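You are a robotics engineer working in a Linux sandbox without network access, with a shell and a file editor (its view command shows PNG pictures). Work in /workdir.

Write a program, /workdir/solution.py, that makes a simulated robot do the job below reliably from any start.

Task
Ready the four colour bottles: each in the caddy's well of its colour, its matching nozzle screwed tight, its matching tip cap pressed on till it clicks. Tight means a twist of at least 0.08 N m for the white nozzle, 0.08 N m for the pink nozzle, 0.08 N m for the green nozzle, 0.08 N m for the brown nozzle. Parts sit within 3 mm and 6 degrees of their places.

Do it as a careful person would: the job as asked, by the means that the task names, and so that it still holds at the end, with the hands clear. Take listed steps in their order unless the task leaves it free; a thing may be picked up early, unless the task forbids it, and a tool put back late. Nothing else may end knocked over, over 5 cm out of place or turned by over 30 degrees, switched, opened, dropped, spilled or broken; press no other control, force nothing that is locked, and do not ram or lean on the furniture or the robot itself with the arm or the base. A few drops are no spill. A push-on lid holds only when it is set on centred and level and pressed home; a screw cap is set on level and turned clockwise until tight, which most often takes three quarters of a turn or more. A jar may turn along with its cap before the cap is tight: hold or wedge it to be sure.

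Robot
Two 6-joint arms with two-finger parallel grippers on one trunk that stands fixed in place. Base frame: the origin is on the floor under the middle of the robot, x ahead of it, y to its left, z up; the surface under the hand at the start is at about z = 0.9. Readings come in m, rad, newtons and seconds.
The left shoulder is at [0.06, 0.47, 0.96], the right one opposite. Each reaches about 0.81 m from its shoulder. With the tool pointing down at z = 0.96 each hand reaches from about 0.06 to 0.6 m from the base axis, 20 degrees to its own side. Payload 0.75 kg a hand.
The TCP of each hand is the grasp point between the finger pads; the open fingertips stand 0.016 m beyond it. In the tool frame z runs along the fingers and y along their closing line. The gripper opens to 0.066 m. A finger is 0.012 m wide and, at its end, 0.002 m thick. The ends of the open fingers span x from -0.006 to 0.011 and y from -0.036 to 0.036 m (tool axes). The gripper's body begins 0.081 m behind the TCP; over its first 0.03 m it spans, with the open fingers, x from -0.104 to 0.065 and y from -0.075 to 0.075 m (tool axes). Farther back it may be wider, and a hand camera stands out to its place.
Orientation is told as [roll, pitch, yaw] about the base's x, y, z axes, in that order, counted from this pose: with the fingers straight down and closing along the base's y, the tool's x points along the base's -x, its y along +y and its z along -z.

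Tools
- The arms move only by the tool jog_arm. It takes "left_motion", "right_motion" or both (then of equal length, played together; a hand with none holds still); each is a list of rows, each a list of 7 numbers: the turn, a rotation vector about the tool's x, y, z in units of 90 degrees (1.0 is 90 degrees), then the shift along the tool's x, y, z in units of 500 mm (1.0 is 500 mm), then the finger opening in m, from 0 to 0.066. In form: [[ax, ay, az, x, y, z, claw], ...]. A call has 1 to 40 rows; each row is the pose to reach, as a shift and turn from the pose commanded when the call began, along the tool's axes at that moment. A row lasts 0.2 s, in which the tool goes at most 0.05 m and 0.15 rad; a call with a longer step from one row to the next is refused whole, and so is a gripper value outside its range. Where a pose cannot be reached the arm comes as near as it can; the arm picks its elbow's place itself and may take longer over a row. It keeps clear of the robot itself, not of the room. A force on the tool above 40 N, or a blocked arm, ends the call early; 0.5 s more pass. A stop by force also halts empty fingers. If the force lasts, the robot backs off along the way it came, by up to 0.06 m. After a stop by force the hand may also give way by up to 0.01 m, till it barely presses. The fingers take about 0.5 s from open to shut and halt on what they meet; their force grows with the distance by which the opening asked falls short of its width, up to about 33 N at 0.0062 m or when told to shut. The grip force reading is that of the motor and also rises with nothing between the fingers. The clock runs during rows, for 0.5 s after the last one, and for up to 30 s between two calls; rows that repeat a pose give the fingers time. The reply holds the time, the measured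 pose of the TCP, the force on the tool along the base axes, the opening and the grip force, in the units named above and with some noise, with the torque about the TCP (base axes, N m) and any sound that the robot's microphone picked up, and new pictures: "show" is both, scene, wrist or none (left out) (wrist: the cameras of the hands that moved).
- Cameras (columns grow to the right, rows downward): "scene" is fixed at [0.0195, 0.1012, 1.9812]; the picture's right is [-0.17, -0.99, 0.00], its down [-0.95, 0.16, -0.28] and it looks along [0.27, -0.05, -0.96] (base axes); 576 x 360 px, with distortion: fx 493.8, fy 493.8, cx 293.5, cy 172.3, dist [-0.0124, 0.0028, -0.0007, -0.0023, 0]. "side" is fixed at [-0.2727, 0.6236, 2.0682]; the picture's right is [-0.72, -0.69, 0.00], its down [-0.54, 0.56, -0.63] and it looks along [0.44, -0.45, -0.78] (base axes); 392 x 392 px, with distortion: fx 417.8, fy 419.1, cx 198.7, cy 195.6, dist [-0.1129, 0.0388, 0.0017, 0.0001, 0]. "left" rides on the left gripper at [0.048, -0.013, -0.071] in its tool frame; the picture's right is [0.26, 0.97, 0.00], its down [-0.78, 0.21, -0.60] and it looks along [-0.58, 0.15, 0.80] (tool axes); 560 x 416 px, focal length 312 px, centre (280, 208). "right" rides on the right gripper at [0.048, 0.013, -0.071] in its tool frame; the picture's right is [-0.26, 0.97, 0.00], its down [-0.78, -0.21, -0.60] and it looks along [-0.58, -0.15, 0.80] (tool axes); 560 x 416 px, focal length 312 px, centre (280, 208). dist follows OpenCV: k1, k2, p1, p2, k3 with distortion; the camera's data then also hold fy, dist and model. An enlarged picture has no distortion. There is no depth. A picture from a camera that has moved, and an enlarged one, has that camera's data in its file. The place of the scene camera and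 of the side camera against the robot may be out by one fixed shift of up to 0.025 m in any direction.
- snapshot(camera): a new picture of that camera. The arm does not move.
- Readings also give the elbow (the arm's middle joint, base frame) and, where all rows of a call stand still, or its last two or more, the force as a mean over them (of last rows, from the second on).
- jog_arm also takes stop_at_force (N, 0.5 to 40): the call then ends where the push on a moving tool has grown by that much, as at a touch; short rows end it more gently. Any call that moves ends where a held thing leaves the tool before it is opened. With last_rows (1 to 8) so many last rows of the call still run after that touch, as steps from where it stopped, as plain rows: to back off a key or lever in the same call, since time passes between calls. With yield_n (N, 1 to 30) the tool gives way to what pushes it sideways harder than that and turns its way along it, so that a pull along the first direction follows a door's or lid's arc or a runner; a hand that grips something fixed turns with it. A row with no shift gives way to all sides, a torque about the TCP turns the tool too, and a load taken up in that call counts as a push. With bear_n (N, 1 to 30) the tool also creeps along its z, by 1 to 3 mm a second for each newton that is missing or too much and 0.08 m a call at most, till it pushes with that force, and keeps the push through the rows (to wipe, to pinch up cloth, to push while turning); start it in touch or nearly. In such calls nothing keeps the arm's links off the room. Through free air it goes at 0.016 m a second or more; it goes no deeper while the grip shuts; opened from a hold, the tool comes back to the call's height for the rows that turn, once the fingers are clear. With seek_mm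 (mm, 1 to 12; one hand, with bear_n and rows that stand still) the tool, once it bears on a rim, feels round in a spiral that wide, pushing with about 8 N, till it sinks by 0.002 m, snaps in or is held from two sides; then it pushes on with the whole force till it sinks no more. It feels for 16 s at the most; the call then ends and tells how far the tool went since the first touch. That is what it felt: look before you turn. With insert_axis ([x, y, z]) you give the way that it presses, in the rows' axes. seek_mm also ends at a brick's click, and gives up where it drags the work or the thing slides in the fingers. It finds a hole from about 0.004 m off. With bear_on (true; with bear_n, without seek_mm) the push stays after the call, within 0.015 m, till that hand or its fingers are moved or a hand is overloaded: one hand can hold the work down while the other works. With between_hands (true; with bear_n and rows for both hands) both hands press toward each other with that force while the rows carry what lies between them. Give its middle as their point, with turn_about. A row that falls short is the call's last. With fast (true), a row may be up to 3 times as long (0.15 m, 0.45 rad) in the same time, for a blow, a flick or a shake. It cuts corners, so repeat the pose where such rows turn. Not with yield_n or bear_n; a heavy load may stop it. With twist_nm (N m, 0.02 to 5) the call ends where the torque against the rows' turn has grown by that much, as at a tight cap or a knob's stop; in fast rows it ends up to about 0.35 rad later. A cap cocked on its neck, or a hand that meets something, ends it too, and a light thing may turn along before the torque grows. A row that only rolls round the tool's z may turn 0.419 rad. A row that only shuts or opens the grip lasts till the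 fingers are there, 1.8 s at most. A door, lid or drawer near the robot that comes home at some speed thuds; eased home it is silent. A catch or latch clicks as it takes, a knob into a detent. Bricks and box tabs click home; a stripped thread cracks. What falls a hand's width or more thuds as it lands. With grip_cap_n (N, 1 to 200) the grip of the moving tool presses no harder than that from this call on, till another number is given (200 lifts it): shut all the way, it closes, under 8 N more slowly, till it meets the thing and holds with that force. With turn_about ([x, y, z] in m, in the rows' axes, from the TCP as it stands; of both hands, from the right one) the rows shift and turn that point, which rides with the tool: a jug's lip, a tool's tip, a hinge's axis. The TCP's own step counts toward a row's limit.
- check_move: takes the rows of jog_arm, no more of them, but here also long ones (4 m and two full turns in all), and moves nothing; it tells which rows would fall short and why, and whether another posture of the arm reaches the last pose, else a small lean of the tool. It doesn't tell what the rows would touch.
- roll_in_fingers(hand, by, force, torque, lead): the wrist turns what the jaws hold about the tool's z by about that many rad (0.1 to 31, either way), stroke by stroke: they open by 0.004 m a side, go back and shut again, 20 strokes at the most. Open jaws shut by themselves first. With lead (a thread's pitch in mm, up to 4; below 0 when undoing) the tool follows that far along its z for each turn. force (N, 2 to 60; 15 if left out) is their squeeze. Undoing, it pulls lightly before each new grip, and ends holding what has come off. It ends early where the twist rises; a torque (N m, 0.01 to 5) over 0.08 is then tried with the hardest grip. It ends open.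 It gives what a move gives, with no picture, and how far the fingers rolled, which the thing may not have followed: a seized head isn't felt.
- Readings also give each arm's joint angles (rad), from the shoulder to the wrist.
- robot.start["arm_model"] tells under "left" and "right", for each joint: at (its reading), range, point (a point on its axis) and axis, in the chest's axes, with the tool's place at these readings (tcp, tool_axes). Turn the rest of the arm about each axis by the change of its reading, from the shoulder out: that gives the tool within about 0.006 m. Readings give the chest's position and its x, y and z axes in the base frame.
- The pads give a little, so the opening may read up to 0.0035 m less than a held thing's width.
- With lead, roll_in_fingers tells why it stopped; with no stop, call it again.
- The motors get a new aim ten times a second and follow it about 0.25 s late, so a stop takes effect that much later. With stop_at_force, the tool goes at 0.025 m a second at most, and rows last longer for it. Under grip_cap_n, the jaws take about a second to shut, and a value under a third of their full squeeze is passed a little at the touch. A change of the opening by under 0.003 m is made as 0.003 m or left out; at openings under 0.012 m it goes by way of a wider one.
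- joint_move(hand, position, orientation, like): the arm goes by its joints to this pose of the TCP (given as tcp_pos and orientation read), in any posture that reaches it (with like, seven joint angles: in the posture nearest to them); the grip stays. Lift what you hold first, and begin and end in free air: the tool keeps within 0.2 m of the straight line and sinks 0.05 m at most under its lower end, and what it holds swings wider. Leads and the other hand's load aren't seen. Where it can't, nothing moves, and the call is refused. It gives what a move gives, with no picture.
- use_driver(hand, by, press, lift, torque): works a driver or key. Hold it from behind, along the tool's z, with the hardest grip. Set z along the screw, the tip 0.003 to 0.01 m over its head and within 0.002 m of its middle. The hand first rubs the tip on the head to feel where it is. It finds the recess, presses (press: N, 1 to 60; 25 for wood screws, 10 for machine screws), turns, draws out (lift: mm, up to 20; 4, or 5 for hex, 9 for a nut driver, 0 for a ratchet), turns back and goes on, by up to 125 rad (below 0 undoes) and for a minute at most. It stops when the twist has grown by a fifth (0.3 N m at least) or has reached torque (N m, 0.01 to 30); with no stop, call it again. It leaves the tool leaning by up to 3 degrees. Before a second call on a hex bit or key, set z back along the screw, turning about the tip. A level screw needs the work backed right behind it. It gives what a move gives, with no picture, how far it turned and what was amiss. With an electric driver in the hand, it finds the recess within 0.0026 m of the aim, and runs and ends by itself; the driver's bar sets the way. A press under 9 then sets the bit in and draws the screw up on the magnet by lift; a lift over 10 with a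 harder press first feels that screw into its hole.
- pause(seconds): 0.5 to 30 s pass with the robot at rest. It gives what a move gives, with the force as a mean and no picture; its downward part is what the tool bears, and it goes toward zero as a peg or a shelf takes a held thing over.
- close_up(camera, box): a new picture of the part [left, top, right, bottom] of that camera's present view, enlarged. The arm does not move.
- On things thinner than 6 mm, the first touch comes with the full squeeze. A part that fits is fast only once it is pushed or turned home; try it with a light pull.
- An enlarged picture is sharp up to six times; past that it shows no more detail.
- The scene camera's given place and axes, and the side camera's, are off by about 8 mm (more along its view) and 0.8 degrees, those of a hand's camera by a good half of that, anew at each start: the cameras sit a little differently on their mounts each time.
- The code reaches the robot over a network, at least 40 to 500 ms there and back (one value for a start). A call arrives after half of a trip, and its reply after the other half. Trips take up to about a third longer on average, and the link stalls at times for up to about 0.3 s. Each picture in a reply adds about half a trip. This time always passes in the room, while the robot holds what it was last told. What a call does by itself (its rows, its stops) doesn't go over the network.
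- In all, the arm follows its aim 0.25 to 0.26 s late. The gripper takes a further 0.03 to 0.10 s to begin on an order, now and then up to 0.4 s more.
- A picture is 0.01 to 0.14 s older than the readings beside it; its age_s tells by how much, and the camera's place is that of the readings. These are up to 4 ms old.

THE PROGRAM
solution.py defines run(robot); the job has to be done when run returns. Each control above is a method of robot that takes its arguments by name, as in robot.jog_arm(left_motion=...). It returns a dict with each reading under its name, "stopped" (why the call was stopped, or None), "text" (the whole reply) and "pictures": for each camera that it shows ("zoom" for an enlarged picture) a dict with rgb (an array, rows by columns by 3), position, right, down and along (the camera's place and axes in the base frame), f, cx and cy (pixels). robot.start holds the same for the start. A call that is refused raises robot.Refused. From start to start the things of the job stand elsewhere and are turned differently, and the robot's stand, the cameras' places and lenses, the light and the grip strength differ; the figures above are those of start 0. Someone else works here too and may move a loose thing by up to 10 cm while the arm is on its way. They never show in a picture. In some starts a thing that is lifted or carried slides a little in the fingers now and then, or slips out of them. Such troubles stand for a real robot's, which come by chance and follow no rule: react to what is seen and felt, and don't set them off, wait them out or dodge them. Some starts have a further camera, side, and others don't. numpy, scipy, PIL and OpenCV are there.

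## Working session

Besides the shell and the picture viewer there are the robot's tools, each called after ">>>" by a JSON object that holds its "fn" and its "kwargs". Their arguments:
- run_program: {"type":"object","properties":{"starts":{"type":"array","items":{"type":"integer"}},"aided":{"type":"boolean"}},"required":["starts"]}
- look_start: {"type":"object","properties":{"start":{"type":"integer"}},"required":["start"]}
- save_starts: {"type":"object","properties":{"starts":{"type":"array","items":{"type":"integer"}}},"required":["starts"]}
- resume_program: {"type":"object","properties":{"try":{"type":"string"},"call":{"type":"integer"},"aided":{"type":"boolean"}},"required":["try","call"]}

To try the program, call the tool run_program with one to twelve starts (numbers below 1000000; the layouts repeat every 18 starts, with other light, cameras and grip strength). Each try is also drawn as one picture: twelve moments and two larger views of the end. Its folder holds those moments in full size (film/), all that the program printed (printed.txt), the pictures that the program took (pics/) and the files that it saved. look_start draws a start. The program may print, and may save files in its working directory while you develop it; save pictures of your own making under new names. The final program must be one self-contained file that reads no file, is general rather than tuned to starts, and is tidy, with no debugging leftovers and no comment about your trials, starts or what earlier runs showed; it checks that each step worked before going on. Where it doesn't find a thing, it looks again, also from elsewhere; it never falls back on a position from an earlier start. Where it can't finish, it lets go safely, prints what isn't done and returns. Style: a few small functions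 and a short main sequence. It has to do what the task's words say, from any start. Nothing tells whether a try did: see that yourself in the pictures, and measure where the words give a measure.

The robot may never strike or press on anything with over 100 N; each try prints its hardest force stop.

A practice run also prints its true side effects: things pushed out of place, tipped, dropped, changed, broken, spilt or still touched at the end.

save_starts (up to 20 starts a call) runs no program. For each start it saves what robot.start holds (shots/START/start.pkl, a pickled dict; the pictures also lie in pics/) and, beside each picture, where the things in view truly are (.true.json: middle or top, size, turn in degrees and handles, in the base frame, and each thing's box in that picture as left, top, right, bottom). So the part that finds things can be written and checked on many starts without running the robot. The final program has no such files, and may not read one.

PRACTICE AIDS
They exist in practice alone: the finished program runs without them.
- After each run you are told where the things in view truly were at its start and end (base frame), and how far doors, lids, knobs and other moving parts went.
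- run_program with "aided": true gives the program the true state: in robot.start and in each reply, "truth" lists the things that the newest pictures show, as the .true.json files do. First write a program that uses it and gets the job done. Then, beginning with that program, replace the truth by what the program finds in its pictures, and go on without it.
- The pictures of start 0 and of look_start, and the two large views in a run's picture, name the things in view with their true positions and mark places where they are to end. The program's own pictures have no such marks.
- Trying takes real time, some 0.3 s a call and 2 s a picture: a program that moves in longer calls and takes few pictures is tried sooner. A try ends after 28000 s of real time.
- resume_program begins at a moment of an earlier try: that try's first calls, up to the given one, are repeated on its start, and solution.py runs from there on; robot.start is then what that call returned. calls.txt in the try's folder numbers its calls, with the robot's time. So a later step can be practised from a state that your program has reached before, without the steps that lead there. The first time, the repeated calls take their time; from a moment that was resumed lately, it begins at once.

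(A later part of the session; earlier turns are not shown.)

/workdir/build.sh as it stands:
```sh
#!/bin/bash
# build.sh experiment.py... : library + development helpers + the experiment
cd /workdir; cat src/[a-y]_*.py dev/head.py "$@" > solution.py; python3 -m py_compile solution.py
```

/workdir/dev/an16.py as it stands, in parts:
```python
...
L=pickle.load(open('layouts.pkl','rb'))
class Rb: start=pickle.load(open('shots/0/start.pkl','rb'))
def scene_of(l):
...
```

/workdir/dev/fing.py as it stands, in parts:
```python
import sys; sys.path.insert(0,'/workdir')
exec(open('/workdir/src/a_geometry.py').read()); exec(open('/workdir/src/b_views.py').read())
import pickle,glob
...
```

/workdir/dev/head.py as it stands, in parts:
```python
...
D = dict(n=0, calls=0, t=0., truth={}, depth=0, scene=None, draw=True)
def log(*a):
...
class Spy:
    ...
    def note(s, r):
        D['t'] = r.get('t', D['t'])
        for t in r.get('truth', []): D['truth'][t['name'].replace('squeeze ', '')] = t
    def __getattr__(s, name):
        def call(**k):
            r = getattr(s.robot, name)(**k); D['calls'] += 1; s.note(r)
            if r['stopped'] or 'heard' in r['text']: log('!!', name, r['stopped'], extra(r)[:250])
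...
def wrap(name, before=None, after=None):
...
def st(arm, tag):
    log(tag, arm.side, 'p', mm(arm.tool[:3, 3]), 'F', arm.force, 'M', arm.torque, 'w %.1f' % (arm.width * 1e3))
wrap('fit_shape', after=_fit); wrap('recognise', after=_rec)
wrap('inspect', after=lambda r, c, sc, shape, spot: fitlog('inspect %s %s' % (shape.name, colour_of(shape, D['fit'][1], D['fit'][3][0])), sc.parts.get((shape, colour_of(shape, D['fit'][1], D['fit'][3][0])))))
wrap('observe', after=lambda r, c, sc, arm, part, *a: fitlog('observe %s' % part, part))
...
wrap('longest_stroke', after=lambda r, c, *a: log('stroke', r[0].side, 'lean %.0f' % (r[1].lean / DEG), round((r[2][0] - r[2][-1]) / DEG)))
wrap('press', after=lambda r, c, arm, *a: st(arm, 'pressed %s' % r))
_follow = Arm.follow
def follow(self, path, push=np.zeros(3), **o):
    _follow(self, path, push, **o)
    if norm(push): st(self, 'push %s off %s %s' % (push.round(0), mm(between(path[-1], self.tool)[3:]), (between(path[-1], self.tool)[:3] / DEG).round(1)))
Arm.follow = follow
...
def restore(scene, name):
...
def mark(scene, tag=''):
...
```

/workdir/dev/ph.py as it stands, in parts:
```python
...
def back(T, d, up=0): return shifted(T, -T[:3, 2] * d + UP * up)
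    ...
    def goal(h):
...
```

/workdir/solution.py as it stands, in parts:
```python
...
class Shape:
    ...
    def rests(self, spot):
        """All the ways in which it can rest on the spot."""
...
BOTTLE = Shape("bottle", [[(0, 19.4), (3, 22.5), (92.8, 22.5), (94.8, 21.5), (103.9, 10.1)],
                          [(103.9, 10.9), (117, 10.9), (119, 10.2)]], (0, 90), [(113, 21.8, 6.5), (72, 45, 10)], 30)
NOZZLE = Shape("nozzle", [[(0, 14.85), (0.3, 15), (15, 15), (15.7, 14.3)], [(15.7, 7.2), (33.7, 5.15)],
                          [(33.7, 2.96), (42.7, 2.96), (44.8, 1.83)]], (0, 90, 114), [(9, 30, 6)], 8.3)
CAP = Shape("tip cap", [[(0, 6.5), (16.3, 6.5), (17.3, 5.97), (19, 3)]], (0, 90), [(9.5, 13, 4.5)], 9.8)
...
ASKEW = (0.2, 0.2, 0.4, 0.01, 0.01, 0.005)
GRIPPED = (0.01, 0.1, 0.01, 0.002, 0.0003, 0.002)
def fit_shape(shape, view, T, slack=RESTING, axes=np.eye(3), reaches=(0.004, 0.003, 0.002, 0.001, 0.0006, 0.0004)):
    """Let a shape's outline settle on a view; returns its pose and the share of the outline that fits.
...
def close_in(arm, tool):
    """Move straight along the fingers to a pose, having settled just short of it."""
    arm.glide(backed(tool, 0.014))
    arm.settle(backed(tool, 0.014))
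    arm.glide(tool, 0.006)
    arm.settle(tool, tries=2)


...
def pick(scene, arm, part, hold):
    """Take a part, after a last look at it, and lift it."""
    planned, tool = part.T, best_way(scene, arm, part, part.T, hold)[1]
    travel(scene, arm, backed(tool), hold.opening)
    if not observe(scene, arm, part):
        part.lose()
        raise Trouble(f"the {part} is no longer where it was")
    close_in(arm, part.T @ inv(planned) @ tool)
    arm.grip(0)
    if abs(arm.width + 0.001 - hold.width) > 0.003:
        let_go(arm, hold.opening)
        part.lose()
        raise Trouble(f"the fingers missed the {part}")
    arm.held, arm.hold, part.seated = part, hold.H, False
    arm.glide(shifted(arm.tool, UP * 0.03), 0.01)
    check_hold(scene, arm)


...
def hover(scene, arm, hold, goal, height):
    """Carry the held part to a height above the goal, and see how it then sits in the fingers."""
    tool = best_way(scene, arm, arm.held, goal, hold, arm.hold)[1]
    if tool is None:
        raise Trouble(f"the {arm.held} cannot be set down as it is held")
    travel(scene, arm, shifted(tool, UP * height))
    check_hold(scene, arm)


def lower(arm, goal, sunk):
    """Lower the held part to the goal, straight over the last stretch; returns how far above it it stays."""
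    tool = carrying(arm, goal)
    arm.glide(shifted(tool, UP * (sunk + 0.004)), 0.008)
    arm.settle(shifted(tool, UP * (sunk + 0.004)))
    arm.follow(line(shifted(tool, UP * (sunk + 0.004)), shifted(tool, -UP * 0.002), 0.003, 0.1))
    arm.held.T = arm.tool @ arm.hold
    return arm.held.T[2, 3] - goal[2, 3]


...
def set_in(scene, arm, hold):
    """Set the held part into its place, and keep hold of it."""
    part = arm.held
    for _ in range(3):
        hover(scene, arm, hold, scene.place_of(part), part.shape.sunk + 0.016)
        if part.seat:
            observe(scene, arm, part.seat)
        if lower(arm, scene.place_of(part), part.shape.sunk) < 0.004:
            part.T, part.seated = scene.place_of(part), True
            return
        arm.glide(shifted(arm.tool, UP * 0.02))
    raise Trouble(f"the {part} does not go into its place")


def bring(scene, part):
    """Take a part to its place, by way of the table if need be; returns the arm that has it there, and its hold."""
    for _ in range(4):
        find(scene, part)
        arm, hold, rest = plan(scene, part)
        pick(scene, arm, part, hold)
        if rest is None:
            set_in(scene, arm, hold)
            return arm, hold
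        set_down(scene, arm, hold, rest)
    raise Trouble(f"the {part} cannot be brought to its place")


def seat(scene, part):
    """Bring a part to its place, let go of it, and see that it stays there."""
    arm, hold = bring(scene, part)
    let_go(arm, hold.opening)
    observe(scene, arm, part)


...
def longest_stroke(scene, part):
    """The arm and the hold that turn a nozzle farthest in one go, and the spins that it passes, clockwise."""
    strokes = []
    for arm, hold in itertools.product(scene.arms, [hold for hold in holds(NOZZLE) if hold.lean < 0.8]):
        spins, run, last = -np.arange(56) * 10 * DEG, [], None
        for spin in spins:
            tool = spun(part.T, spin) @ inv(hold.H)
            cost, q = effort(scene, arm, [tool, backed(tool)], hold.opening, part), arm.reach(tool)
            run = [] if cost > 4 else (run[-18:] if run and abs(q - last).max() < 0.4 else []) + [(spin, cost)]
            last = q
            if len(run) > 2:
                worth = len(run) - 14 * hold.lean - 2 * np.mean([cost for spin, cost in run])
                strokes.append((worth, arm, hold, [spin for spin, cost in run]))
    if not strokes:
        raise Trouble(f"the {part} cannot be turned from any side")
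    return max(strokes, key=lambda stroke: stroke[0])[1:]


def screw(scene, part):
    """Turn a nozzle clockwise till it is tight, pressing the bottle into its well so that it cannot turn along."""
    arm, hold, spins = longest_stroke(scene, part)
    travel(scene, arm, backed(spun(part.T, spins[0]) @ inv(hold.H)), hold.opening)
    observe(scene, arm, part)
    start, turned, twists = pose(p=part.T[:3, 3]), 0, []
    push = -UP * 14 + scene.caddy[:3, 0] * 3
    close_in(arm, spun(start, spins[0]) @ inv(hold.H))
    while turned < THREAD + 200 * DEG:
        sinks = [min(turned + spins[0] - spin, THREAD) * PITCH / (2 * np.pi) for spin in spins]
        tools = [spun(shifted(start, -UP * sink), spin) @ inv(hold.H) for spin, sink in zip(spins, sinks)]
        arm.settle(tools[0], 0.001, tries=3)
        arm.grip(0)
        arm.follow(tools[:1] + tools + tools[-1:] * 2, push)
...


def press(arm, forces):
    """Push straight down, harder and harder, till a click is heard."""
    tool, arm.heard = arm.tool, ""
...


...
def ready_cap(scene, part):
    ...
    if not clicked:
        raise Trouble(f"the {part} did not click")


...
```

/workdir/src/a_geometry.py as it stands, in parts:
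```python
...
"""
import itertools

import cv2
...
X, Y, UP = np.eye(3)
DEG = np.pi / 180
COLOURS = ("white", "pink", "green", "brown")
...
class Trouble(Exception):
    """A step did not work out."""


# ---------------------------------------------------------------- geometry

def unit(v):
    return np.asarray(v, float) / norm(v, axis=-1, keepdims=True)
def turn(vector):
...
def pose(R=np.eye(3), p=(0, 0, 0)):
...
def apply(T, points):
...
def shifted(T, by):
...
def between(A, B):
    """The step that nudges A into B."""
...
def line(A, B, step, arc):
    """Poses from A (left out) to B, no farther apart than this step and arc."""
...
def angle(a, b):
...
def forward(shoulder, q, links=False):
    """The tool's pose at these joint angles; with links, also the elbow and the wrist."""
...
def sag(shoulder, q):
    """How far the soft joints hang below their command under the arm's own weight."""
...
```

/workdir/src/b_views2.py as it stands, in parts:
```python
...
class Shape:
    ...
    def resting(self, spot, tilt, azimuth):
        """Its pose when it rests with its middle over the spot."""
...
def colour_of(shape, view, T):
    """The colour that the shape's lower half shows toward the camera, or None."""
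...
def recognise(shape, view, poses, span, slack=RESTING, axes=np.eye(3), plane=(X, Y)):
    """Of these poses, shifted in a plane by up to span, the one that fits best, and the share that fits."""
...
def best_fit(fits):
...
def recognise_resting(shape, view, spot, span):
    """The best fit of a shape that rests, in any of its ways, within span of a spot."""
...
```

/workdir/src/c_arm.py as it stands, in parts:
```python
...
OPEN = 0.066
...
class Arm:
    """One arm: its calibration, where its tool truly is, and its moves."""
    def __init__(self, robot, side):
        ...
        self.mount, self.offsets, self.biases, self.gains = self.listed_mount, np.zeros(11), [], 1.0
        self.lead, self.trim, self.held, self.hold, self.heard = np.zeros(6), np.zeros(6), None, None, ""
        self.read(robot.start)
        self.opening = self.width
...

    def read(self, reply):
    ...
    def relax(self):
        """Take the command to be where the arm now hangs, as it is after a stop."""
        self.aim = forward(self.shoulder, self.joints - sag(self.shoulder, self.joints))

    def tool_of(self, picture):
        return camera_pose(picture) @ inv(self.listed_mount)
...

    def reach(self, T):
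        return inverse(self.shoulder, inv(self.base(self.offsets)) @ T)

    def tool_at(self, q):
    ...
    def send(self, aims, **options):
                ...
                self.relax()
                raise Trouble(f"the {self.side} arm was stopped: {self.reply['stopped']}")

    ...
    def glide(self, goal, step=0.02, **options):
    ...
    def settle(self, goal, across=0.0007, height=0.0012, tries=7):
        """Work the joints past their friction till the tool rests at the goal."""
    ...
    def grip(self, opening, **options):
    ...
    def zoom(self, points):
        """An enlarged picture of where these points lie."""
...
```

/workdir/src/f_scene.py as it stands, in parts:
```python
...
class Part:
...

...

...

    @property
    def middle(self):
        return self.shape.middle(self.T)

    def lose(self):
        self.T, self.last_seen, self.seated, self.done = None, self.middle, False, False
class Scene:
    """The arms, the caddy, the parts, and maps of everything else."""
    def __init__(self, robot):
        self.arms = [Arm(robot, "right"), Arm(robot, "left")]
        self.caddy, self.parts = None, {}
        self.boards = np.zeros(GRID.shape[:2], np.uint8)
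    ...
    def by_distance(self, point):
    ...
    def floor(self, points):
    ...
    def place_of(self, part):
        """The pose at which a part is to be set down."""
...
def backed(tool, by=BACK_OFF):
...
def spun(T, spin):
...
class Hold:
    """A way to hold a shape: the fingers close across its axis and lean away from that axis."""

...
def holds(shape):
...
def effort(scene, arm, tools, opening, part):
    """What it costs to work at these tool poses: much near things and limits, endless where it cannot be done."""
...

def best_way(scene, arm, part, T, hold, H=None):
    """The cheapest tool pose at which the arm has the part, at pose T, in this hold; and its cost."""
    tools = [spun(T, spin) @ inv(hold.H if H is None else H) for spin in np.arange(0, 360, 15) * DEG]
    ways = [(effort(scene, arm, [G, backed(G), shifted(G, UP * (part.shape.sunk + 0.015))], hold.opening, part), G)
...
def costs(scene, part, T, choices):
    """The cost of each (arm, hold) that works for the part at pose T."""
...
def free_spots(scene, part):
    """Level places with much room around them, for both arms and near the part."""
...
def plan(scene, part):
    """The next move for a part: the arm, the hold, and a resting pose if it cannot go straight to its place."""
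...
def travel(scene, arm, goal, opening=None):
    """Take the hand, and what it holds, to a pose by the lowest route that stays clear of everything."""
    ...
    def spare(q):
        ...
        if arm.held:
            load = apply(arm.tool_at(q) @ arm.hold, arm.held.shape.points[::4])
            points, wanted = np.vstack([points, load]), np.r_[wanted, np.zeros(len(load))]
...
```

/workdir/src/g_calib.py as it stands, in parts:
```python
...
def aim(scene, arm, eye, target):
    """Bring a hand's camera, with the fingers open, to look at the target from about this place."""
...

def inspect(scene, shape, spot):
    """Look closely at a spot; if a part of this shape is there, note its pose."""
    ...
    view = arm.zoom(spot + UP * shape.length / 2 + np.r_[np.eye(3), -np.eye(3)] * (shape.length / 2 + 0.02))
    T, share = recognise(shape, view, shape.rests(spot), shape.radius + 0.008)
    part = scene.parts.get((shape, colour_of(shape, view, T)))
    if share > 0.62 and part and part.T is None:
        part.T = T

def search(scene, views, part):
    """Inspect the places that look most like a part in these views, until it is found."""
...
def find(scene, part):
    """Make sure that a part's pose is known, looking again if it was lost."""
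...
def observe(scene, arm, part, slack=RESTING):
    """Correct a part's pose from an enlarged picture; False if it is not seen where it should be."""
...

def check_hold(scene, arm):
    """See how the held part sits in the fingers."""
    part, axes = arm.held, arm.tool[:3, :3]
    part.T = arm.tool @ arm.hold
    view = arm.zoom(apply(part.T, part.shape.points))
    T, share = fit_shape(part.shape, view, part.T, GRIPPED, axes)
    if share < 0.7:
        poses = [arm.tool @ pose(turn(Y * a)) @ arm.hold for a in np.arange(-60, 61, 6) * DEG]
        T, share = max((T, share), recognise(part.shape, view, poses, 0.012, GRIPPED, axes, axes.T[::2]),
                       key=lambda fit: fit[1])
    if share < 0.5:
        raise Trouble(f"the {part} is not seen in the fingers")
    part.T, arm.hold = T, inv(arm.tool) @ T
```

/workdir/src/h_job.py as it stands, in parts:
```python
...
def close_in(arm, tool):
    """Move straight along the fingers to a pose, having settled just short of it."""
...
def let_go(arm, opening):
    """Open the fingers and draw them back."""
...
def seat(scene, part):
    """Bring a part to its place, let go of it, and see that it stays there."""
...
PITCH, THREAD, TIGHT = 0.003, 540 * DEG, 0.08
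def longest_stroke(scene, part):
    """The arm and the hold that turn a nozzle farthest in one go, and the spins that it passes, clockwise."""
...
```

```bash
cd /workdir && python3 - <<'E'
p='src/g_calib.py'; s=open(p).read()
s=s.replace('''    T, share = recognise(shape, view, shape.rests(spot), shape.radius + 0.008)
    part = scene.parts.get((shape, colour_of(shape, view, T)))
    if share > 0.62 and part and part.T is None:''','''    T, share = recognise_resting(shape, view, spot, shape.radius + 0.008)
    part = scene.parts.get((shape, colour_of(shape, view, T)))
    if share > 0.74 and part and part.T is None:''')
s=s.replace('''        T, share = max((T, share), recognise(part.shape, view, poses, 0.012, GRIPPED, axes, axes.T[::2]),
                       key=lambda fit: fit[1])''','''        T, share = best_fit([(T, share), recognise(part.shape, view, poses, 0.012, GRIPPED, axes, axes.T[::2])])''')
open(p,'w').write(s)
p='dev/head.py'; s=open(p).read()
s=s.replace("wrap('fit_shape', after=_fit); wrap('recognise', after=_rec)","wrap('fit_shape', after=_fit); wrap('recognise', after=_rec)\nwrap('recognise_resting', after=lambda r, c, shape, view, spot, span: D.update(fit=(shape, view, shape.resting(spot, 0, 0), r, ())))")
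open(p,'w').write(s)
E
cat > dev/x4.py <<'E'
def run(robot):
    scene = Scene(Spy(robot)); restore(scene, '/workdir/runs/028_start0/s0213.pkl')
    for colour in ('brown', 'green'):
        part = scene.parts[NOZZLE, colour]
        seat(scene, part)
        arm, hold, spins = longest_stroke(scene, part)
        spins = np.linspace(spins[0], spins[-1], int((spins[0] - spins[-1]) / (7.9 * DEG)) + 2)
        travel(scene, arm, backed(spun(part.T, spins[0]) @ inv(hold.H)), hold.opening)
        observe(scene, arm, part)
        start, turned = pose(p=part.T[:3, 3] + UP * .002), 0
        push = -UP * 17 + scene.caddy[:3, 0] * 3
        close_in(arm, spun(start, spins[0]) @ inv(hold.H))
        limits = [.08, .08, .05, .11, .03]
        while limits:
            sinks = [min(turned + spins[0] - spin, THREAD) * PITCH / (2 * np.pi) for spin in spins]
            tools = [spun(shifted(start, -UP * sink), spin) @ inv(hold.H) for spin, sink in zip(spins, sinks)]
            arm.settle(tools[0], 0.001, tries=3)
            arm.grip(0)
            arm.follow(tools[:1] * 3, push)
            limit = limits.pop(0) if turned + spins[0] - spins[-1] > THREAD else .05
            try:
                arm.follow(tools + tools[-1:] * 2, push, twist_nm=limit)
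            except Trouble as e:
                st(arm, 'STOP')
                arm.grip(0); st(arm, 'still')
                arm.grip(hold.opening); st(arm, 'opened'); arm.grip(hold.opening); st(arm, 'opened'); arm.relax()
            went = -between(tools[0], arm.tool)[2] % (2 * np.pi) / DEG
            log('limit', limit, 'turned', turned / DEG, 'went', went)
            k = min(int(went * DEG / (spins[0] - spins[1]) + .5), len(spins) - 1)
            turned += went * DEG
            arm.follow(tools[k:k + 1] * 2)
            arm.grip(hold.opening)
            arm.follow([pose(T[:3, :3], T[:3, 3] + UP * (sink - sinks[k])) for T, sink in zip(tools, sinks)][:k + 1][::-1])
        let_go(arm, hold.opening)
        part.T = shifted(start, -UP * .0065)
        observe(scene, arm, part)
E
./build.sh dev/x4.py
```

```text
(no output)
```

>>> {"fn": "resume_program", "kwargs": {"try": "028_start0", "call": 213, "aided": true}}

```text
start 0: the program ran to its end; ended at 802 s after 242 calls; force stops 0; side effects: none; picture: runs/033_start0/film.png
truly, at the start (base frame, m): colour caddy middle [0.389, -0.008, 0.921], turned -96.0 degrees; white squeeze bottle middle [0.4, 0.24, 0.967], turned -100.0 degrees; pink squeeze bottle middle [0.31, 0.24, 0.967], turned -92.0 degrees; green squeeze bottle middle [0.33, 0.321, 0.967], turned -7.0 degrees; brown squeeze bottle middle [0.4, 0.33, 0.967], turned -76.0 degrees; white nozzle middle [0.395, -0.31, 0.93], turned -90.0 degrees; pink nozzle middle [0.247, -0.298, 0.911], turned -168.0 degrees; green nozzle middle [0.324, -0.461, 0.915], turned 114.0 degrees; brown nozzle middle [0.387, -0.26, 0.93], turned -90.0 degrees; white tip cap middle [0.343, -0.282, 0.914], turned -55.0 degrees; pink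 tip cap middle [0.265, -0.093, 0.906], turned 117.0 degrees; green tip cap middle [0.478, -0.271, 0.906], turned 74.0 degrees; brown tip cap middle [0.315, -0.31, 0.917], turned -90.0 degrees; nozzle board middle [0.355, -0.285, 0.907], turned -90.0 degrees; digital scale tare button middle [0.544, 0.48, 0.919], slid to -0.0 (shut 0.0, open 0.002); bottle board middle [0.355, 0.285, 0.904], turned -90.0 degrees
truly, at the end (base frame, m): colour caddy middle [0.389, -0.008, 0.921], turned -96.0 degrees; white squeeze bottle middle [0.406, 0.093, 0.971], turned -116.0 degrees; pink squeeze bottle middle [0.399, 0.025, 0.971], turned -94.0 degrees; green squeeze bottle middle [0.392, -0.043, 0.971], turned -78.0 degrees; brown squeeze bottle middle [0.386, -0.111, 0.971], turned -62.0 degrees; white nozzle middle [0.395, -0.31, 0.93], turned -90.0 degrees; pink nozzle middle [0.247, -0.298, 0.911], turned -168.0 degrees; green nozzle middle [0.392, -0.043, 1.041], turned -19.0 degrees; brown nozzle middle [0.386, -0.111, 1.041], turned 62.0 degrees; white tip cap middle [0.343, -0.282, 0.914], turned -42.0 degrees; pink tip cap middle [0.265, -0.093, 0.906], turned 117.0 degrees; brown tip cap middle [0.315, -0.31, 0.917], turned -90.0 degrees; colour bottle leaflet middle [0.585, 0.013, 1.033], turned -89.0 degrees; nozzle board middle [0.355, -0.285, 0.907], turned -90.0 degrees; bottle board middle [0.355, 0.285, 0.904], turned -90.0 degrees; digital scale tare button middle [0.544, 0.48, 0.919], slid to -0.0 (shut 0.0, open 0.002)
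truly, parts that move: digital scale tare button slides from 0 (shut) to 2 (open) mm: -0 at the start, -0 to -0 on the way, -0 at the end
```

```bash
cd /workdir && cut -c1-210 runs/033_start0/log.txt | grep -v "hold \|observe\|closed in"
```

```text
 215   414  plan brown nozzle right lean 0 roll 1 None
 240   453  lowered 0.6 right p [ 388.4 -115.9 1041.5] F [2.4 4.  5.6] M [-0.16  0.06  0.  ] w 28.5
 243   456  stroke right lean 0 180
 252   476  push [ -0.  -3. -17.] off [-0.  -1.9 -0.5] [-0.   0.3 -0.2] right p [ 386.3 -116.1 1044. ] F [ 0.   5.4 18.2] M [ 0.16 -0.12  0.02] w 28.6
 254   485  push [ -0.  -3. -17.] off [ 1.  -1.3 -0.7] [ 0.3  0.2 -0.3] right p [ 392.8 -113.5 1042.3] F [ 2.2  5.8 14.7] M [ 0.21 -0.02  0.03] w 28.6
 254   485  limit 0.05 turned 0.0 went 180.29957788494977
 261   497  push [ -0.  -3. -17.] off [-0.  -1.2 -1.1] [0.1 0.3 0. ] right p [ 386.3 -115.4 1041.9] F [ 1.   4.6 15.4] M [ 0.31 -0.12 -0.01] w 28.6
 263   505  push [ -0.  -3. -17.] off [ 0.3 -1.5 -1. ] [0.3 0.3 0.2] right p [ 392.1 -113.7 1040.5] F [ 2.9  8.3 15. ] M [0.16 0.06 0.  ] w 28.6
 263   505  limit 0.05 turned 180.29957788494977 went 179.82439072704673
 272   519  push [ -0.  -3. -17.] off [-0.7 -1.6 -0.7] [-0.1  0.2  0.1] right p [ 385.7 -115.8 1040.8] F [ 2.3  6.8 17.3] M [ 0.15 -0.04  0.04] w 28.6
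 274   527  push [ -0.  -3. -17.] off [ 0.7 -1.  -0.7] [0.1 0.3 0.2] right p [ 392.5 -113.2 1039.3] F [ 3.5  6.9 14.3] M [ 0.28 -0.03  0.07] w 28.6
 274   527  limit 0.08 turned 360.1239686119965 went 179.76410864900308
 283   541  push [ -0.  -3. -17.] off [ 0.1 -1.5  0.6] [ 0.1  0.2 -0.2] right p [ 386.5 -115.7 1040.6] F [ 1.9  5.2 18. ] M [ 0.08 -0.13  0.03] w 28.6
 284   542  !! jog_arm stopped in row 4 (right hand): the torque grew by the amount asked; the commanded pose is now the measured one stopped in row 4 (right hand): the torque grew by the amount asked; the comm
 284   542  STOP right p [ 386.7 -114.9 1040.8] F [1.2 0.8 1.5] M [-0.1   0.04 -0.06] w 28.8
 285   543  still right p [ 386.7 -114.9 1040.9] F [0.8 1.2 1.1] M [-0.06  0.02 -0.04] w 28.6
 286   544  opened right p [ 386.  -115.8 1040.9] F [-1.7 -1.7 -0.6] M [-0.01  0.   -0.03] w 41.7
 287   546  opened right p [ 386.1 -115.7 1041. ] F [-1.3 -1.3 -0.9] M [-0.01 -0.03 -0.03] w 41.7
 287   546  limit 0.08 turned 539.8880772609995 went 3.139451501603051
 295   554  push [ -0.  -3. -17.] off [-0.1 -0.9 -0.5] [-0.2  0.3 -0. ] right p [ 386.2 -115.1 1039.5] F [-2.3  3.2 16.5] M [ 0.34 -0.07 -0.02] w 28.8
 296   555  !! jog_arm stopped in row 3 (right hand): the torque grew by the amount asked; the commanded pose is now the measured one stopped in row 3 (right hand): the torque grew by the amount asked; the comm
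 296   555  STOP right p [ 386.3 -114.8 1039.6] F [2.8 2.5 5.4] M [-0.28  0.1  -0.09] w 28.8
 297   556  still right p [ 386.3 -114.8 1039.6] F [1.3 2.9 5.1] M [-0.2   0.1  -0.07] w 28.8
 298   558  opened right p [ 386.2 -114.6 1039.6] F [-0.2  1.1  0.8] M [-0.03  0.03  0.02] w 41.8
 299   559  opened right p [ 386.2 -114.6 1039.6] F [0.  1.3 0.8] M [-0.03 -0.01  0.01] w 41.8
 299   559  limit 0.05 turned 543.0275287626026 went 2.558527676970086
 305   566  push [ -0.  -3. -17.] off [ 1.  -1.   0.8] [0.2 0.  0.1] right p [ 387.4 -115.2 1040.9] F [ 1.3  4.6 19.5] M [ 0.24 -0.06 -0.04] w 29.0
 306   567  !! jog_arm stopped in row 3 (right hand): the torque grew by the amount asked; the commanded pose is now the measured one stopped in row 3 (right hand): the torque grew by the amount asked; the comm
 306   567  STOP right p [ 387.3 -114.7 1041. ] F [2.4 2.9 4.7] M [-0.21  0.1  -0.05] w 28.8
 307   568  still right p [ 387.3 -114.7 1040.9] F [2.2 2.4 5. ] M [-0.21  0.11 -0.02] w 28.8
 308   570  opened right p [ 386.8 -114.4 1041.1] F [-1.4 -1.1 -0.5] M [-0.01 -0.04  0.  ] w 41.8
 309   572  opened right p [ 386.8 -114.4 1041.2] F [-1.6 -0.9 -1.7] M [-0.01 -0.04 -0.02] w 41.8
 309   572  limit 0.11 turned 545.5860564395726 went 2.044024468684491
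 314   577  push [ -0.  -3. -17.] off [ 1.1 -0.6  0.4] [ 0.1 -0.  -0.1] right p [ 387.4 -114.8 1040.4] F [-0.5  3.4 20.1] M [ 0.14 -0.06 -0.03] w 29.0
 315   578  !! jog_arm stopped in row 3 (right hand): the torque grew by the amount asked; the commanded pose is now the measured one stopped in row 3 (right hand): the torque grew by the amount asked; the comm
 315   578  STOP right p [ 387.7 -114.4 1040.6] F [2.4 1.9 4.9] M [-0.18  0.12 -0.05] w 29.0
 316   580  still right p [ 387.7 -114.5 1040.5] F [2.2 3.1 4.3] M [-0.17  0.07 -0.03] w 29.0
 317   582  opened right p [ 387.5 -114.4 1040.6] F [0.5 0.8 0. ] M [-0.05  0.01  0.04] w 41.8
 318   583  opened right p [ 387.4 -114.3 1040.6] F [ 0.6 -0.1  0.4] M [-0.06  0.01  0.03] w 41.8
 318   583  limit 0.03 turned 547.6300809082572 went 1.3570998944027386
 324   588  plan green nozzle right lean 45 roll 1 None
 350   637  lowered 2.2 right p [ 389.3  -47.2 1036.9] F [0.6 0.  1.6] M [-0.03  0.04  0.03] w 28.3
 353   640  stroke right lean 15 110
 364   656  push [ -0.  -3. -17.] off [ 0.5 -1.6  0.3] [ 0.  -0.  -0.1] right p [ 396.6  -47.8 1045.2] F [ 2.7  5.9 17. ] M [0.15 0.03 0.02] w 29.0
 365   662  push [ -0.  -3. -17.] off [ 0.1 -1.2  0.1] [0.5 0.4 0.1] right p [ 396.4  -47.5 1044.1] F [-2.   0.8 12.5] M [0.23 0.05 0.1 ] w 29.0
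 365   662  limit 0.05 turned 0.0 went 109.9369170604863
 373   673  push [ -0.  -3. -17.] off [ 1.1 -1.3  1.6] [ 0.4  0.2 -0.1] right p [ 397.2  -47.5 1045.6] F [ 1.4  5.  18.7] M [ 0.05 -0.01 -0.03] w 28.6
 374   680  push [ -0.  -3. -17.] off [ 1.2 -0.8  1.3] [0.6 0.4 0.1] right p [ 397.5  -47.1 1044.4] F [-2.2  0.9 15.4] M [ 0.3  -0.08  0.1 ] w 28.6
 374   680  limit 0.05 turned 109.9369170604863 went 109.91725479067142
 381   690  push [ -0.  -3. -17.] off [ 0.8 -0.9 -0.2] [0.2 0.4 0.3] right p [ 396.9  -47.1 1042.9] F [-2.   1.5 16.6] M [ 0.19 -0.11 -0.06] w 29.0
 382   697  push [ -0.  -3. -17.] off [ 1.6 -0.5 -0.2] [ 0.3  0.4 -0. ] right p [ 398.   -46.8 1042. ] F [-2.2  0.  14.6] M [ 0.22 -0.04  0.05] w 29.0
 382   697  limit 0.05 turned 219.8541718511577 went 110.03720658856504
 390   709  push [ -0.  -3. -17.] off [ 1.  -1.  -1.7] [0.  0.3 0.1] right p [ 397.1  -47.2 1040.4] F [ 2.3  7.2 19. ] M [-0.02 -0.08 -0.05] w 29.0
 391   716  push [ -0.  -3. -17.] off [ 0.9 -0.4 -1.9] [0.3 0.4 0.1] right p [ 397.2  -46.8 1039.3] F [-3.3  0.4 13. ] M [0.3  0.03 0.03] w 29.0
 391   716  limit 0.05 turned 329.8913784397227 went 109.90714285607694
 399   728  push [ -0.  -3. -17.] off [ 0.9 -2.3 -2.2] [-0.3  0.5 -0. ] right p [ 397.1  -48.4 1039. ] F [ 0.7  3.7 16.6] M [ 0.06  0.   -0.01] w 29.0
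 400   733  !! jog_arm stopped in row 14 (right hand): the torque grew by the amount asked; the commanded pose is now the measured one stopped in row 14 (right hand): the torque grew by the amount asked; the co
 400   733  STOP right p [ 396.3  -45.4 1038.2] F [2.1 3.3 4.9] M [-0.13  0.1  -0.07] w 28.8
 401   734  still right p [ 396.5  -45.4 1038.3] F [1.  3.4 2.1] M [-0.06 -0.02 -0.03] w 28.8
 402   736  opened right p [ 397.2  -45.1 1037.6] F [1.7 2.5 1.7] M [-0.02  0.05  0.03] w 41.8
 403   737  opened right p [ 397.1  -45.1 1037.5] F [1.5 1.9 0.6] M [0.   0.06 0.01] w 41.8
 403   737  limit 0.08 turned 439.7985212957997 went 91.3632404521899
 411   748  push [ -0.  -3. -17.] off [ 1.2 -0.6 -0.2] [ 0.1 -0.   0. ] right p [ 397.3  -46.8 1040.3] F [ 2.6  6.2 19.6] M [ 0.11 -0.05  0.03] w 29.0
 412   750  !! jog_arm stopped in row 4 (right hand): the torque grew by the amount asked; the commanded pose is now the measured one stopped in row 4 (right hand): the torque grew by the amount asked; the comm
 412   750  STOP right p [ 396.6  -47.8 1040.7] F [-1.7 -1.2 -0.1] M [-0.02 -0.02 -0.06] w 29.0
 413   751  still right p [ 396.6  -47.9 1040.7] F [-1.6 -1.  -0.2] M [0.06 0.   0.  ] w 29.0
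 414   752  opened right p [ 395.6  -48.3 1041.1] F [-4.2 -3.6 -1.3] M [ 0.01 -0.06 -0.01] w 42.0
 415   753  opened right p [ 395.7  -48.2 1041.2] F [-2.8 -3.2 -2.1] M [ 0.04 -0.05 -0.03] w 42.0
 415   753  limit 0.08 turned 531.1617617479895 went 17.71821570237772
 423   762  push [ -0.  -3. -17.] off [ 1.6 -0.4 -3.5] [-0.1  0.   0.2] right p [ 397.8  -46.6 1036.9] F [-0.2  4.  17.6] M [ 0.04 -0.1  -0.02] w 28.3
 424   764  !! jog_arm stopped in row 4 (right hand): the torque grew by the amount asked; the commanded pose is now the measured one stopped in row 4 (right hand): the torque grew by the amount asked; the comm
 424   764  STOP right p [ 396.6  -47.2 1037.1] F [-4.  -2.8 -0.2] M [ 0.04 -0.1  -0.06] w 28.3
 425   765  still right p [ 396.6  -47.3 1037.1] F [-4.2 -3.6  0.7] M [ 0.08 -0.1  -0.05] w 28.3
 426   767  opened right p [ 397.4  -46.8 1036.9] F [2.8 2.2 1.7] M [0.01 0.02 0.  ] w 42.4
 427   768  opened right p [ 397.4  -46.8 1036.8] F [1.8 2.3 0.1] M [-0.03  0.05  0.02] w 42.4
 427   768  limit 0.05 turned 548.8799774503673 went 5.1545535897979455
 433   775  push [ -0.  -3. -17.] off [ 1.5 -0.2 -0.1] [0.1 0.3 0.2] right p [ 397.6  -46.4 1040.3] F [-2.6  1.4 15.4] M [ 0.22 -0.29 -0.05] w 28.8
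 434   777  !! jog_arm stopped in row 4 (right hand): the torque grew by the amount asked; the commanded pose is now the measured one stopped in row 4 (right hand): the torque grew by the amount asked; the comm
 434   777  STOP right p [ 396.6  -47.7 1040.5] F [-3.7 -2.3 -3.3] M [ 0.1  -0.06 -0.01] w 28.8
 435   778  still right p [ 396.5  -47.7 1040.6] F [-2.4 -3.1 -1.7] M [ 0.1  -0.08 -0.07] w 28.8
 436   780  opened right p [ 397.1  -47.4 1040.4] F [2.6 2.8 1.6] M [ 0.01  0.04 -0.01] w 41.8
 437   781  opened right p [ 397.   -47.4 1040.3] F [2.5 2.1 0.6] M [-0.03  0.04  0.02] w 41.8
 437   781  limit 0.11 turned 554.0345310401652 went 16.875744483759696
 445   790  push [ -0.  -3. -17.] off [ 1.3 -0.5 -3.4] [-0.2  0.4  0.2] right p [ 397.4  -46.7 1037. ] F [-2.6  1.9 14.9] M [ 0.16 -0.28 -0.13] w 28.5
 446   791  !! jog_arm stopped in row 4 (right hand): the torque grew by the amount asked; the commanded pose is now the measured one stopped in row 4 (right hand): the torque grew by the amount asked; the comm
 446   791  STOP right p [ 396.2  -47.2 1037.3] F [-3.7 -3.4  0.8] M [ 0.09 -0.14 -0.07] w 28.5
 447   792  still right p [ 396.3  -47.3 1037.5] F [-4.2 -4.  -0.4] M [ 0.1  -0.09 -0.04] w 28.5
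 448   794  opened right p [ 397.1  -46.9 1037.5] F [0.9 2.6 0.2] M [0.01 0.04 0.01] w 41.5
 449   795  opened right p [ 397.   -46.9 1037.4] F [1.2 1.  1. ] M [-0.01  0.03 -0.01] w 41.5
 449   795  limit 0.03 turned 570.910275523925 went 4.171268932048569
```

```bash
cd /workdir && cp -r src old/src_033 && python3 - <<'E'
p='src/c_arm.py'; s=open(p).read()
s=s.replace('''        self.lead, self.trim, self.held, self.hold, self.heard = np.zeros(6), np.zeros(6), None, None, ""
''','''        self.held, self.hold, self.heard = None, None, ""
''')
s=s.replace('''        self.aim = forward(self.shoulder, self.joints - sag(self.shoulder, self.joints))
''','''        self.aim = forward(self.shoulder, self.joints - sag(self.shoulder, self.joints))
        self.lead, self.trim = np.zeros(6), np.zeros(6)
''')
s=s.replace('''    def reach(self, T):''','''    @property
    def gripping(self):
        return self.opening == 0 and self.width > 0.003

    def reach(self, T):''')
s=s.replace('''                raise Trouble(f"the {self.side} arm was stopped: {self.reply['stopped']}")''','''                raise Stopped(f"the {self.side} arm was {self.reply['stopped']}")''')
open(p,'w').write(s)

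p='src/a_geometry.py'; s=open(p).read()
s=s.replace('''    """A step did not work out."""
''','''    """A step did not work out."""


class Stopped(Trouble):
    """The robot ended a move early."""
''')
s=s.replace("import itertools\n","import copy\nimport itertools\n")
open(p,'w').write(s)

p='src/f_scene.py'; s=open(p).read()
s=s.replace('''def best_way(scene, arm, part, T, hold, H=None):''','''def best_way(scene, arm, part, T, hold):''')
s=s.replace("inv(hold.H if H is None else H)","inv(hold.H)")
s=s.replace("arm.tool_at(q) @ arm.hold, arm.held","arm.tool_at(q) @ arm.hold.H, arm.held")
s=s.replace('''    """A way to hold a shape: the fingers close across its axis and lean away from that axis."""''','''    """A way to hold a shape: the fingers close across its axis and lean away from it. H is its pose in the tool."""''')
open(p,'w').write(s)

p='src/g_calib.py'; s=open(p).read()
old=s[s.index('def check_hold'):]
new='''def check_hold(scene, arm):
    """See how the held part sits in the fingers."""
    part, axes = arm.held, arm.tool[:3, :3]
    part.T = arm.tool @ arm.hold.H
    if not arm.gripping:
        raise Trouble(f"the {part} slipped out of the fingers")
    view = arm.zoom(apply(part.T, part.shape.points))
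    T, share = fit_shape(part.shape, view, part.T, GRIPPED, axes)
    if share < 0.8:
        poses = [arm.tool @ pose(turn(Y * a)) @ arm.hold.H for a in np.arange(-60, 61, 6) * DEG]
        T, share = best_fit([(T, share), recognise(part.shape, view, poses, 0.012, GRIPPED, axes, axes.T[::2])])
    if share < 0.5:
        raise Trouble(f"the {part} is not seen in the fingers")
    part.T, arm.hold.H = T, inv(arm.tool) @ T
'''
s=s.replace(old,new)
open(p,'w').write(s)
E
cat > src/h_job.py <<'E'


# ---------------------------------------------------------------- moving a part

def close_in(arm, tool):
    """Move straight along the fingers to a pose, having settled just short of it."""
    arm.glide(backed(tool, 0.014))
    arm.settle(backed(tool, 0.014))
    arm.glide(tool, 0.006)
    arm.settle(tool, tries=2)


def let_go(arm):
    """Stop pushing, open the fingers and draw them back."""
    arm.follow([arm.tool])
    arm.grip(min(max(arm.hold.opening, arm.width + 0.005), OPEN))
    arm.held = None
    arm.glide(backed(arm.tool), 0.012)
    arm.hold = None


def pick(scene, arm, part, hold):
    """Take a part, after a last look at it, and lift it."""
    planned, tool = part.T, best_way(scene, arm, part, part.T, hold)[1]
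    travel(scene, arm, backed(tool), hold.opening)
    if not observe(scene, arm, part):
        part.lose()
        raise Trouble(f"the {part} is no longer where it was")
    arm.hold, arm.heard = copy.copy(hold), ""
    close_in(arm, part.T @ inv(planned) @ tool)
    arm.grip(0)
    if abs(arm.width + 0.001 - hold.width) > 0.003:
        part.lose()
        raise Trouble(f"the fingers missed the {part}")
    arm.held, part.seated = part, False
    arm.glide(shifted(arm.tool, UP * 0.03), 0.01)
    check_hold(scene, arm)


def hover(scene, arm, goal, height):
    """Carry the held part to a height above the goal."""
    tool = best_way(scene, arm, arm.held, goal, arm.hold)[1]
    if tool is None:
        raise Trouble(f"the {arm.held} cannot be set down as it is held")
    travel(scene, arm, shifted(tool, UP * height))


def lower(arm, goal, sunk):
    """Lower the held part to the goal, straight over the last stretch; returns how far above it it stays."""
    R = turn(np.cross((arm.tool @ arm.hold.H)[:3, 2], goal[:3, 2])) @ arm.tool[:3, :3]
    tool = pose(R, goal[:3, 3] - R @ arm.hold.H[:3, 3])
    arm.glide(shifted(tool, UP * (sunk + 0.004)), 0.008)
    arm.settle(shifted(tool, UP * (sunk + 0.004)))
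    arm.follow(line(shifted(tool, UP * (sunk + 0.004)), shifted(tool, -UP * 0.002), 0.003, 0.1))
    for force in (4, 8):
        if arm.tool[2, 3] > tool[2, 3] + 0.0015:
            arm.follow([shifted(tool, -UP * 0.002)] * 2, -UP * force)
    arm.held.T = arm.tool @ arm.hold.H
    return arm.held.T[2, 3] - goal[2, 3]


def set_down(scene, arm, rest):
    """Set the held part down on the table."""
    hover(scene, arm, rest, 0.015)
    check_hold(scene, arm)
    lower(arm, rest, 0)
    arm.held.T = rest
    let_go(arm)


def set_in(scene, arm):
    """Set the held part into its place, and keep hold of it."""
    part = arm.held
    for _ in range(3):
        hover(scene, arm, scene.place_of(part), part.shape.sunk + 0.016)
        check_hold(scene, arm)
        if part.seat:
            observe(scene, arm, part.seat)
        if lower(arm, scene.place_of(part), part.shape.sunk) < 0.004:
            part.T, part.seated, arm.held = scene.place_of(part), True, None
            return
        arm.glide(shifted(arm.tool, UP * 0.02))
    raise Trouble(f"the {part} does not go into its place")


def bring(scene, part):
    """Take a part to its place, by way of the table if need be; returns the arm that has it there."""
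    for _ in range(4):
        find(scene, part)
        arm, hold, rest = plan(scene, part)
        pick(scene, arm, part, hold)
        if rest is None:
            set_in(scene, arm)
            return arm
        set_down(scene, arm, rest)
    raise Trouble(f"the {part} cannot be brought to its place")


def confirm(scene, arm, part, deeper=0.0):
    """See that a part sits upright in its place, so much deeper than it was set."""
    place = part.T = shifted(scene.place_of(part), -UP * deeper)
    if not observe(scene, arm, part, ASKEW):
        arm = look_at(scene, part.shape, part.middle)
        if not observe(scene, arm, part, ASKEW):
            part.lose()
            raise Trouble(f"the {part} is not seen in its place")
    off = part.middle - part.shape.middle(place)
    if norm(off[:2]) > 0.004 or abs(off[2]) > 0.003 or angle(part.T[:3, 2], UP) > 7 * DEG:
        part.seated = False
        raise Trouble(f"the {part} does not sit right")


def seat(scene, part):
    """Bring a part to its place, let go of it, and see that it stays there."""
    arm = bring(scene, part)
    let_go(arm)
    confirm(scene, arm, part)


# ---------------------------------------------------------------- screwing and pressing

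THREAD, THREAD_DEPTH, TIGHT, CLICK_DEPTH = 540 * DEG, 0.0045, 0.08, 0.001


def longest_stroke(scene, part):
    """The arm and the hold that turn a nozzle farthest in one go, and the spins that it passes, clockwise."""
    strokes = []
    for arm, hold in itertools.product(scene.arms, [hold for hold in holds(NOZZLE) if hold.lean < 0.8]):
        spins, run, last = -np.arange(70) * 7.9 * DEG, [], None
        for spin in spins:
            tool = spun(pose(p=part.T[:3, 3]), spin) @ inv(hold.H)
            cost, q = effort(scene, arm, [tool, backed(tool)], hold.opening, part), arm.reach(tool)
            run = [] if cost > 4 else (run[-18:] if run and abs(q - last).max() < 0.35 else []) + [(spin, cost)]
            last = q
            if len(run) > 2:
                worth = len(run) - 18 * hold.lean - 2.5 * np.mean([cost for spin, cost in run])
                strokes.append((worth, arm, hold, np.array([spin for spin, cost in run])))
    if not strokes:
        raise Trouble(f"the {part} cannot be turned from any side")
    return max(strokes, key=lambda stroke: stroke[0])[1:]


def stroke(arm, tools, push):
    """Grip, push, turn through the tool poses and open; returns how many were passed before it was tight."""
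    arm.settle(tools[0], 0.001, tries=3)
    arm.grip(0)
    if abs(arm.width + 0.001 - arm.hold.width) > 0.003:
        raise Trouble("the fingers missed the nozzle")
    arm.follow(tools[:1] * 2, push)
    try:
        arm.follow(tools + tools[-1:], push, twist_nm=TIGHT * 1.25)
    except Stopped as stop:
        if "torque grew" not in str(stop):
            raise
    passed = np.argmin([norm(between(arm.tool, T)[:3]) for T in tools])
    tight = bool(arm.reply["stopped"])
    arm.follow([arm.tool] * 2)
    arm.grip(arm.hold.opening)
    return passed, tight


def screw(scene, part):
    """Turn a nozzle clockwise till it is tight, pressing the bottle into its well so that it cannot turn along."""
    arm, hold, spins = longest_stroke(scene, part)
    travel(scene, arm, backed(spun(pose(p=part.T[:3, 3]), spins[0]) @ inv(hold.H)), hold.opening)
    observe(scene, arm, part)
    start, push = pose(p=part.T[:3, 3] + UP * 0.002), -UP * 17 + scene.caddy[:3, 0] * 3
    left = np.clip(part.T[2, 3] - scene.place_of(part)[2, 3] + THREAD_DEPTH, 0, THREAD_DEPTH)

    def tool(spin, turned):
        return spun(shifted(start, -UP * min(turned / THREAD * THREAD_DEPTH, left)), spin) @ inv(hold.H)

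    arm.hold, turned, stops = hold, 0, 0
    close_in(arm, tool(spins[0], 0))
    while stops < 2 and turned < THREAD + 300 * DEG:
        passed, tight = stroke(arm, [tool(spin, turned + spins[0] - spin) for spin in spins], push)
        turned, stops = turned + spins[0] - spins[passed], (stops + 1) * tight
        arm.follow([tool(spin, turned) for spin in spins[passed::-1]])
    let_go(arm)
    confirm(scene, arm, part, THREAD_DEPTH)
    if not stops:
        raise Trouble(f"the {part} does not get tight")


def press(arm):
    """Push straight down, harder and harder, till a click is heard."""
    tool = arm.tool
    for force in (8, 14, 20, 25, 30):
        if "snap" not in arm.heard and arm.tool[2, 3] > tool[2, 3] - 0.005:
            arm.follow([tool] * 3, -UP * force)
    arm.follow([arm.tool] * 2)
    return "snap" in arm.heard


def press_top(scene, part):
    """Press on the top of a cap with the shut fingertips; returns the arm and whether it clicked."""
    tips = [Hold((CAP.length, 0, 0, 0), lean * DEG, roll) for lean in (0, 15, 30) for roll in (0, np.pi)]
    ways = costs(scene, part, pose(p=part.T[:3, 3]), itertools.product(scene.arms, tips))
    if not ways:
        raise Trouble(f"the {part} cannot be pressed")
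    arm, hold = min(ways, key=ways.get)
    tool = best_way(scene, arm, part, pose(p=part.T[:3, 3]), hold)[1]
    travel(scene, arm, backed(tool), 0.03)
    before = part.middle
    observe(scene, arm, part)
    arm.grip(0)
    arm.hold, arm.heard = hold, ""
    close_in(arm, shifted(tool, part.middle - before + UP * 0.002))
    arm.glide(shifted(arm.tool, -UP * 0.002))
    clicked = press(arm)
    arm.glide(backed(arm.tool), 0.012)
    arm.grip(0.03)
    arm.hold = None
    return arm, clicked


# ---------------------------------------------------------------- the job

def ready_bottle(scene, part):
    seat(scene, part)


def ready_nozzle(scene, part):
    if not part.seated:
        seat(scene, part)
    screw(scene, part)


def ready_cap(scene, part):
    if part.seated:
        arm, clicked = press_top(scene, part)
    else:
        arm = bring(scene, part)
        clicked = press(arm)
        let_go(arm)
    confirm(scene, arm, part, CLICK_DEPTH * clicked)
    if not clicked:
        raise Trouble(f"the {part} did not click")


def put_aside(scene, arm):
    """Set the held part down at a free spot, in whatever way suits the hold."""
    part = arm.held
    rests = [part.shape.resting(spot, tilt, azimuth * DEG) for spot in free_spots(scene, part)
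             for tilt in part.shape.tilts[:2] for azimuth in range(0, 360, 45 if tilt else 360)]
    rest = min(rests, key=lambda T: best_way(scene, arm, part, T, arm.hold)[0] + 3 * angle(T[:3, 2], UP))
    hover(scene, arm, rest, 0.015)
    lower(arm, rest, 0)
    let_go(arm)
    part.lose()


def recover(scene):
    """After a mishap: note what was dropped, put down what is still held, and free the hands."""
    for arm in scene.arms:
        if arm.held:
            arm.grip(0)
            arm.held.T = arm.tool @ arm.hold.H
            if arm.gripping:
                put_aside(scene, arm)
            else:
                arm.held.lose()
        if arm.hold:
            let_go(arm)


def attempt(scene, step, *things, tries=5):
    """Do a step, recovering and trying again after a mishap; tells whether it worked."""
    for _ in range(tries):
        try:
            recover(scene)
            step(scene, *things)
            return True
        except (Trouble, scene.refusal) as trouble:
            print(trouble)
    return False


def park(scene):
    for arm in scene.arms:
        travel(scene, arm, arm.home, OPEN)
E
cat > src/z_main.py <<'E'


def run(robot):
    scene = Scene(robot)
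    if attempt(scene, calibrate, tries=2) and attempt(scene, take_stock, tries=2):
        for shape, step in ((BOTTLE, ready_bottle), (NOZZLE, ready_nozzle), (CAP, ready_cap)):
            for part in (scene.parts[shape, colour] for colour in COLOURS[::-1]):
                part.done = (part.seat is None or part.seat.done) and attempt(scene, step, part)
    attempt(scene, park)
    undone = [str(part) for part in scene.parts.values() if not part.done]
    print("Not done: " + ", ".join(undone) if undone else "All four bottles are ready.")
E
python3 - <<'E'
p='/workdir/src/g_calib.py'; s=open(p).read()
old=s[s.index('def inspect('):s.index('def search(')]
new='''def look_at(scene, shape, spot):
    """Bring the nearest hand's camera close to a spot; returns that arm."""
    arm = scene.by_distance(spot)[0]
    aim(scene, arm, spot + UP * (0.27 + shape.length / 3) + unit((arm.shoulder - spot) * [1, 1, 0]) * 0.12, spot)
    return arm


def inspect(scene, shape, spot):
    """Look closely at a spot; if a part of this shape is there, note its pose."""
    spot = spot * [1, 1, 0] + UP * scene.floor(spot)
    around = spot + UP * shape.length / 2 + np.r_[np.eye(3), -np.eye(3)] * (shape.length / 2 + 0.02)
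    view = look_at(scene, shape, spot).zoom(around)
    T, share = recognise_resting(shape, view, spot, shape.radius + 0.008)
    part = scene.parts.get((shape, colour_of(shape, view, T)))
    if share > 0.74 and part and part.T is None:
        part.T = T


'''
s=s.replace(old,new); open(p,'w').write(s)
p='/workdir/src/f_scene.py'; s=open(p).read()
s=s.replace('''        self.arms = [Arm(robot, "right"), Arm(robot, "left")]
''','''        self.arms, self.refusal = [Arm(robot, "right"), Arm(robot, "left")], robot.Refused
''')
open(p,'w').write(s)
p='/workdir/dev/head.py'; s=open(p).read()
s=s.replace("""        for t in r.get('truth', []): D['truth'][t['name'].replace('squeeze ', '')] = t""","""        for t in r.get('truth', []):
            n = t['name'].replace('squeeze ', ''); o = D['truth'].get(n); D['truth'][n] = t
            held = D['scene'] and any(str(a.held) == n for a in D['scene'].arms)
            if o and not held and n != D.get('cur') and norm(np.subtract(o['centre'], t['centre'])) > .006: log('## MOVED', n, o['centre'], '->', t['centre'], 'tilt', t.get('tilt'))""")
s=s.replace("wrap('press',","wrap('stroke', after=lambda r, c, arm, tools, push: st(arm, 'stroke %s/%d %s' % (r[0], len(tools) - 1, r[1])))\nwrap('press',")
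s=s.replace("    if norm(push): st(","    if norm(push) and len(path) < 4 and push[2] != -17 or len(path) > 3 and norm(push): st(")
s+='''def print(*a): log('PRINT', *a)
_attempt = attempt
def attempt(scene, step, *things, **k):
    D['scene'], D['cur'] = scene, things and str(things[0])
    ok = _attempt(scene, step, *things, **k)
    if things: things[0].done = ok
    mark(scene, '%s %s %s' % (step.__name__, D['cur'] or '', ok)); return ok
'''
open(p,'w').write(s)
E
cat > dev/m1.py <<'E'
_run = run
def run(robot):
    try: _run(Spy(robot))
    except Exception: log(traceback.format_exc()); sys.stdout.write('CRASH at %d\n' % D['calls'])
    sc = D['scene']
    cv2.imwrite('clutter.png', np.dstack([sc.boards * 255, (sc.clutter[0] == 0) * (sc.clutter[1] - .8) * 600, sc.boards * 0]).astype(np.uint8)[::-1, ::-1])
    sys.stdout.write('undone: %s\n' % [str(p) for p in sc.parts.values() if not p.done])
E
cat > build.sh <<'E'
#!/bin/bash
# build.sh experiment.py... : library + development helpers + the experiment;  build.sh : the final program
cd /workdir
if [ $# = 0 ]; then cat src/*.py > solution.py; else cat src/*.py dev/head.py "$@" > solution.py; fi
python3 -m py_compile solution.py; python3 -m pyflakes solution.py 2>/dev/null | grep -i "undefined" ; true
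E
./build.sh dev/m1.py; sed -i 's/class Rb: start/class Rb: Refused=KeyError; start/' dev/an16.py; grep -n "arm.hold\b" src/*.py | grep -v "hold\.\|arm.hold =" 
```

```text
src/h_job.py:29:    arm.hold, arm.heard = copy.copy(hold), ""
src/h_job.py:42:    tool = best_way(scene, arm, arm.held, goal, arm.hold)[1]
src/h_job.py:173:    arm.hold, turned, stops = hold, 0, 0
src/h_job.py:207:    arm.hold, arm.heard = hold, ""
src/h_job.py:246:    rest = min(rests, key=lambda T: best_way(scene, arm, part, T, arm.hold)[0] + 3 * angle(T[:3, 2], UP))
src/h_job.py:263:        if arm.hold:
```

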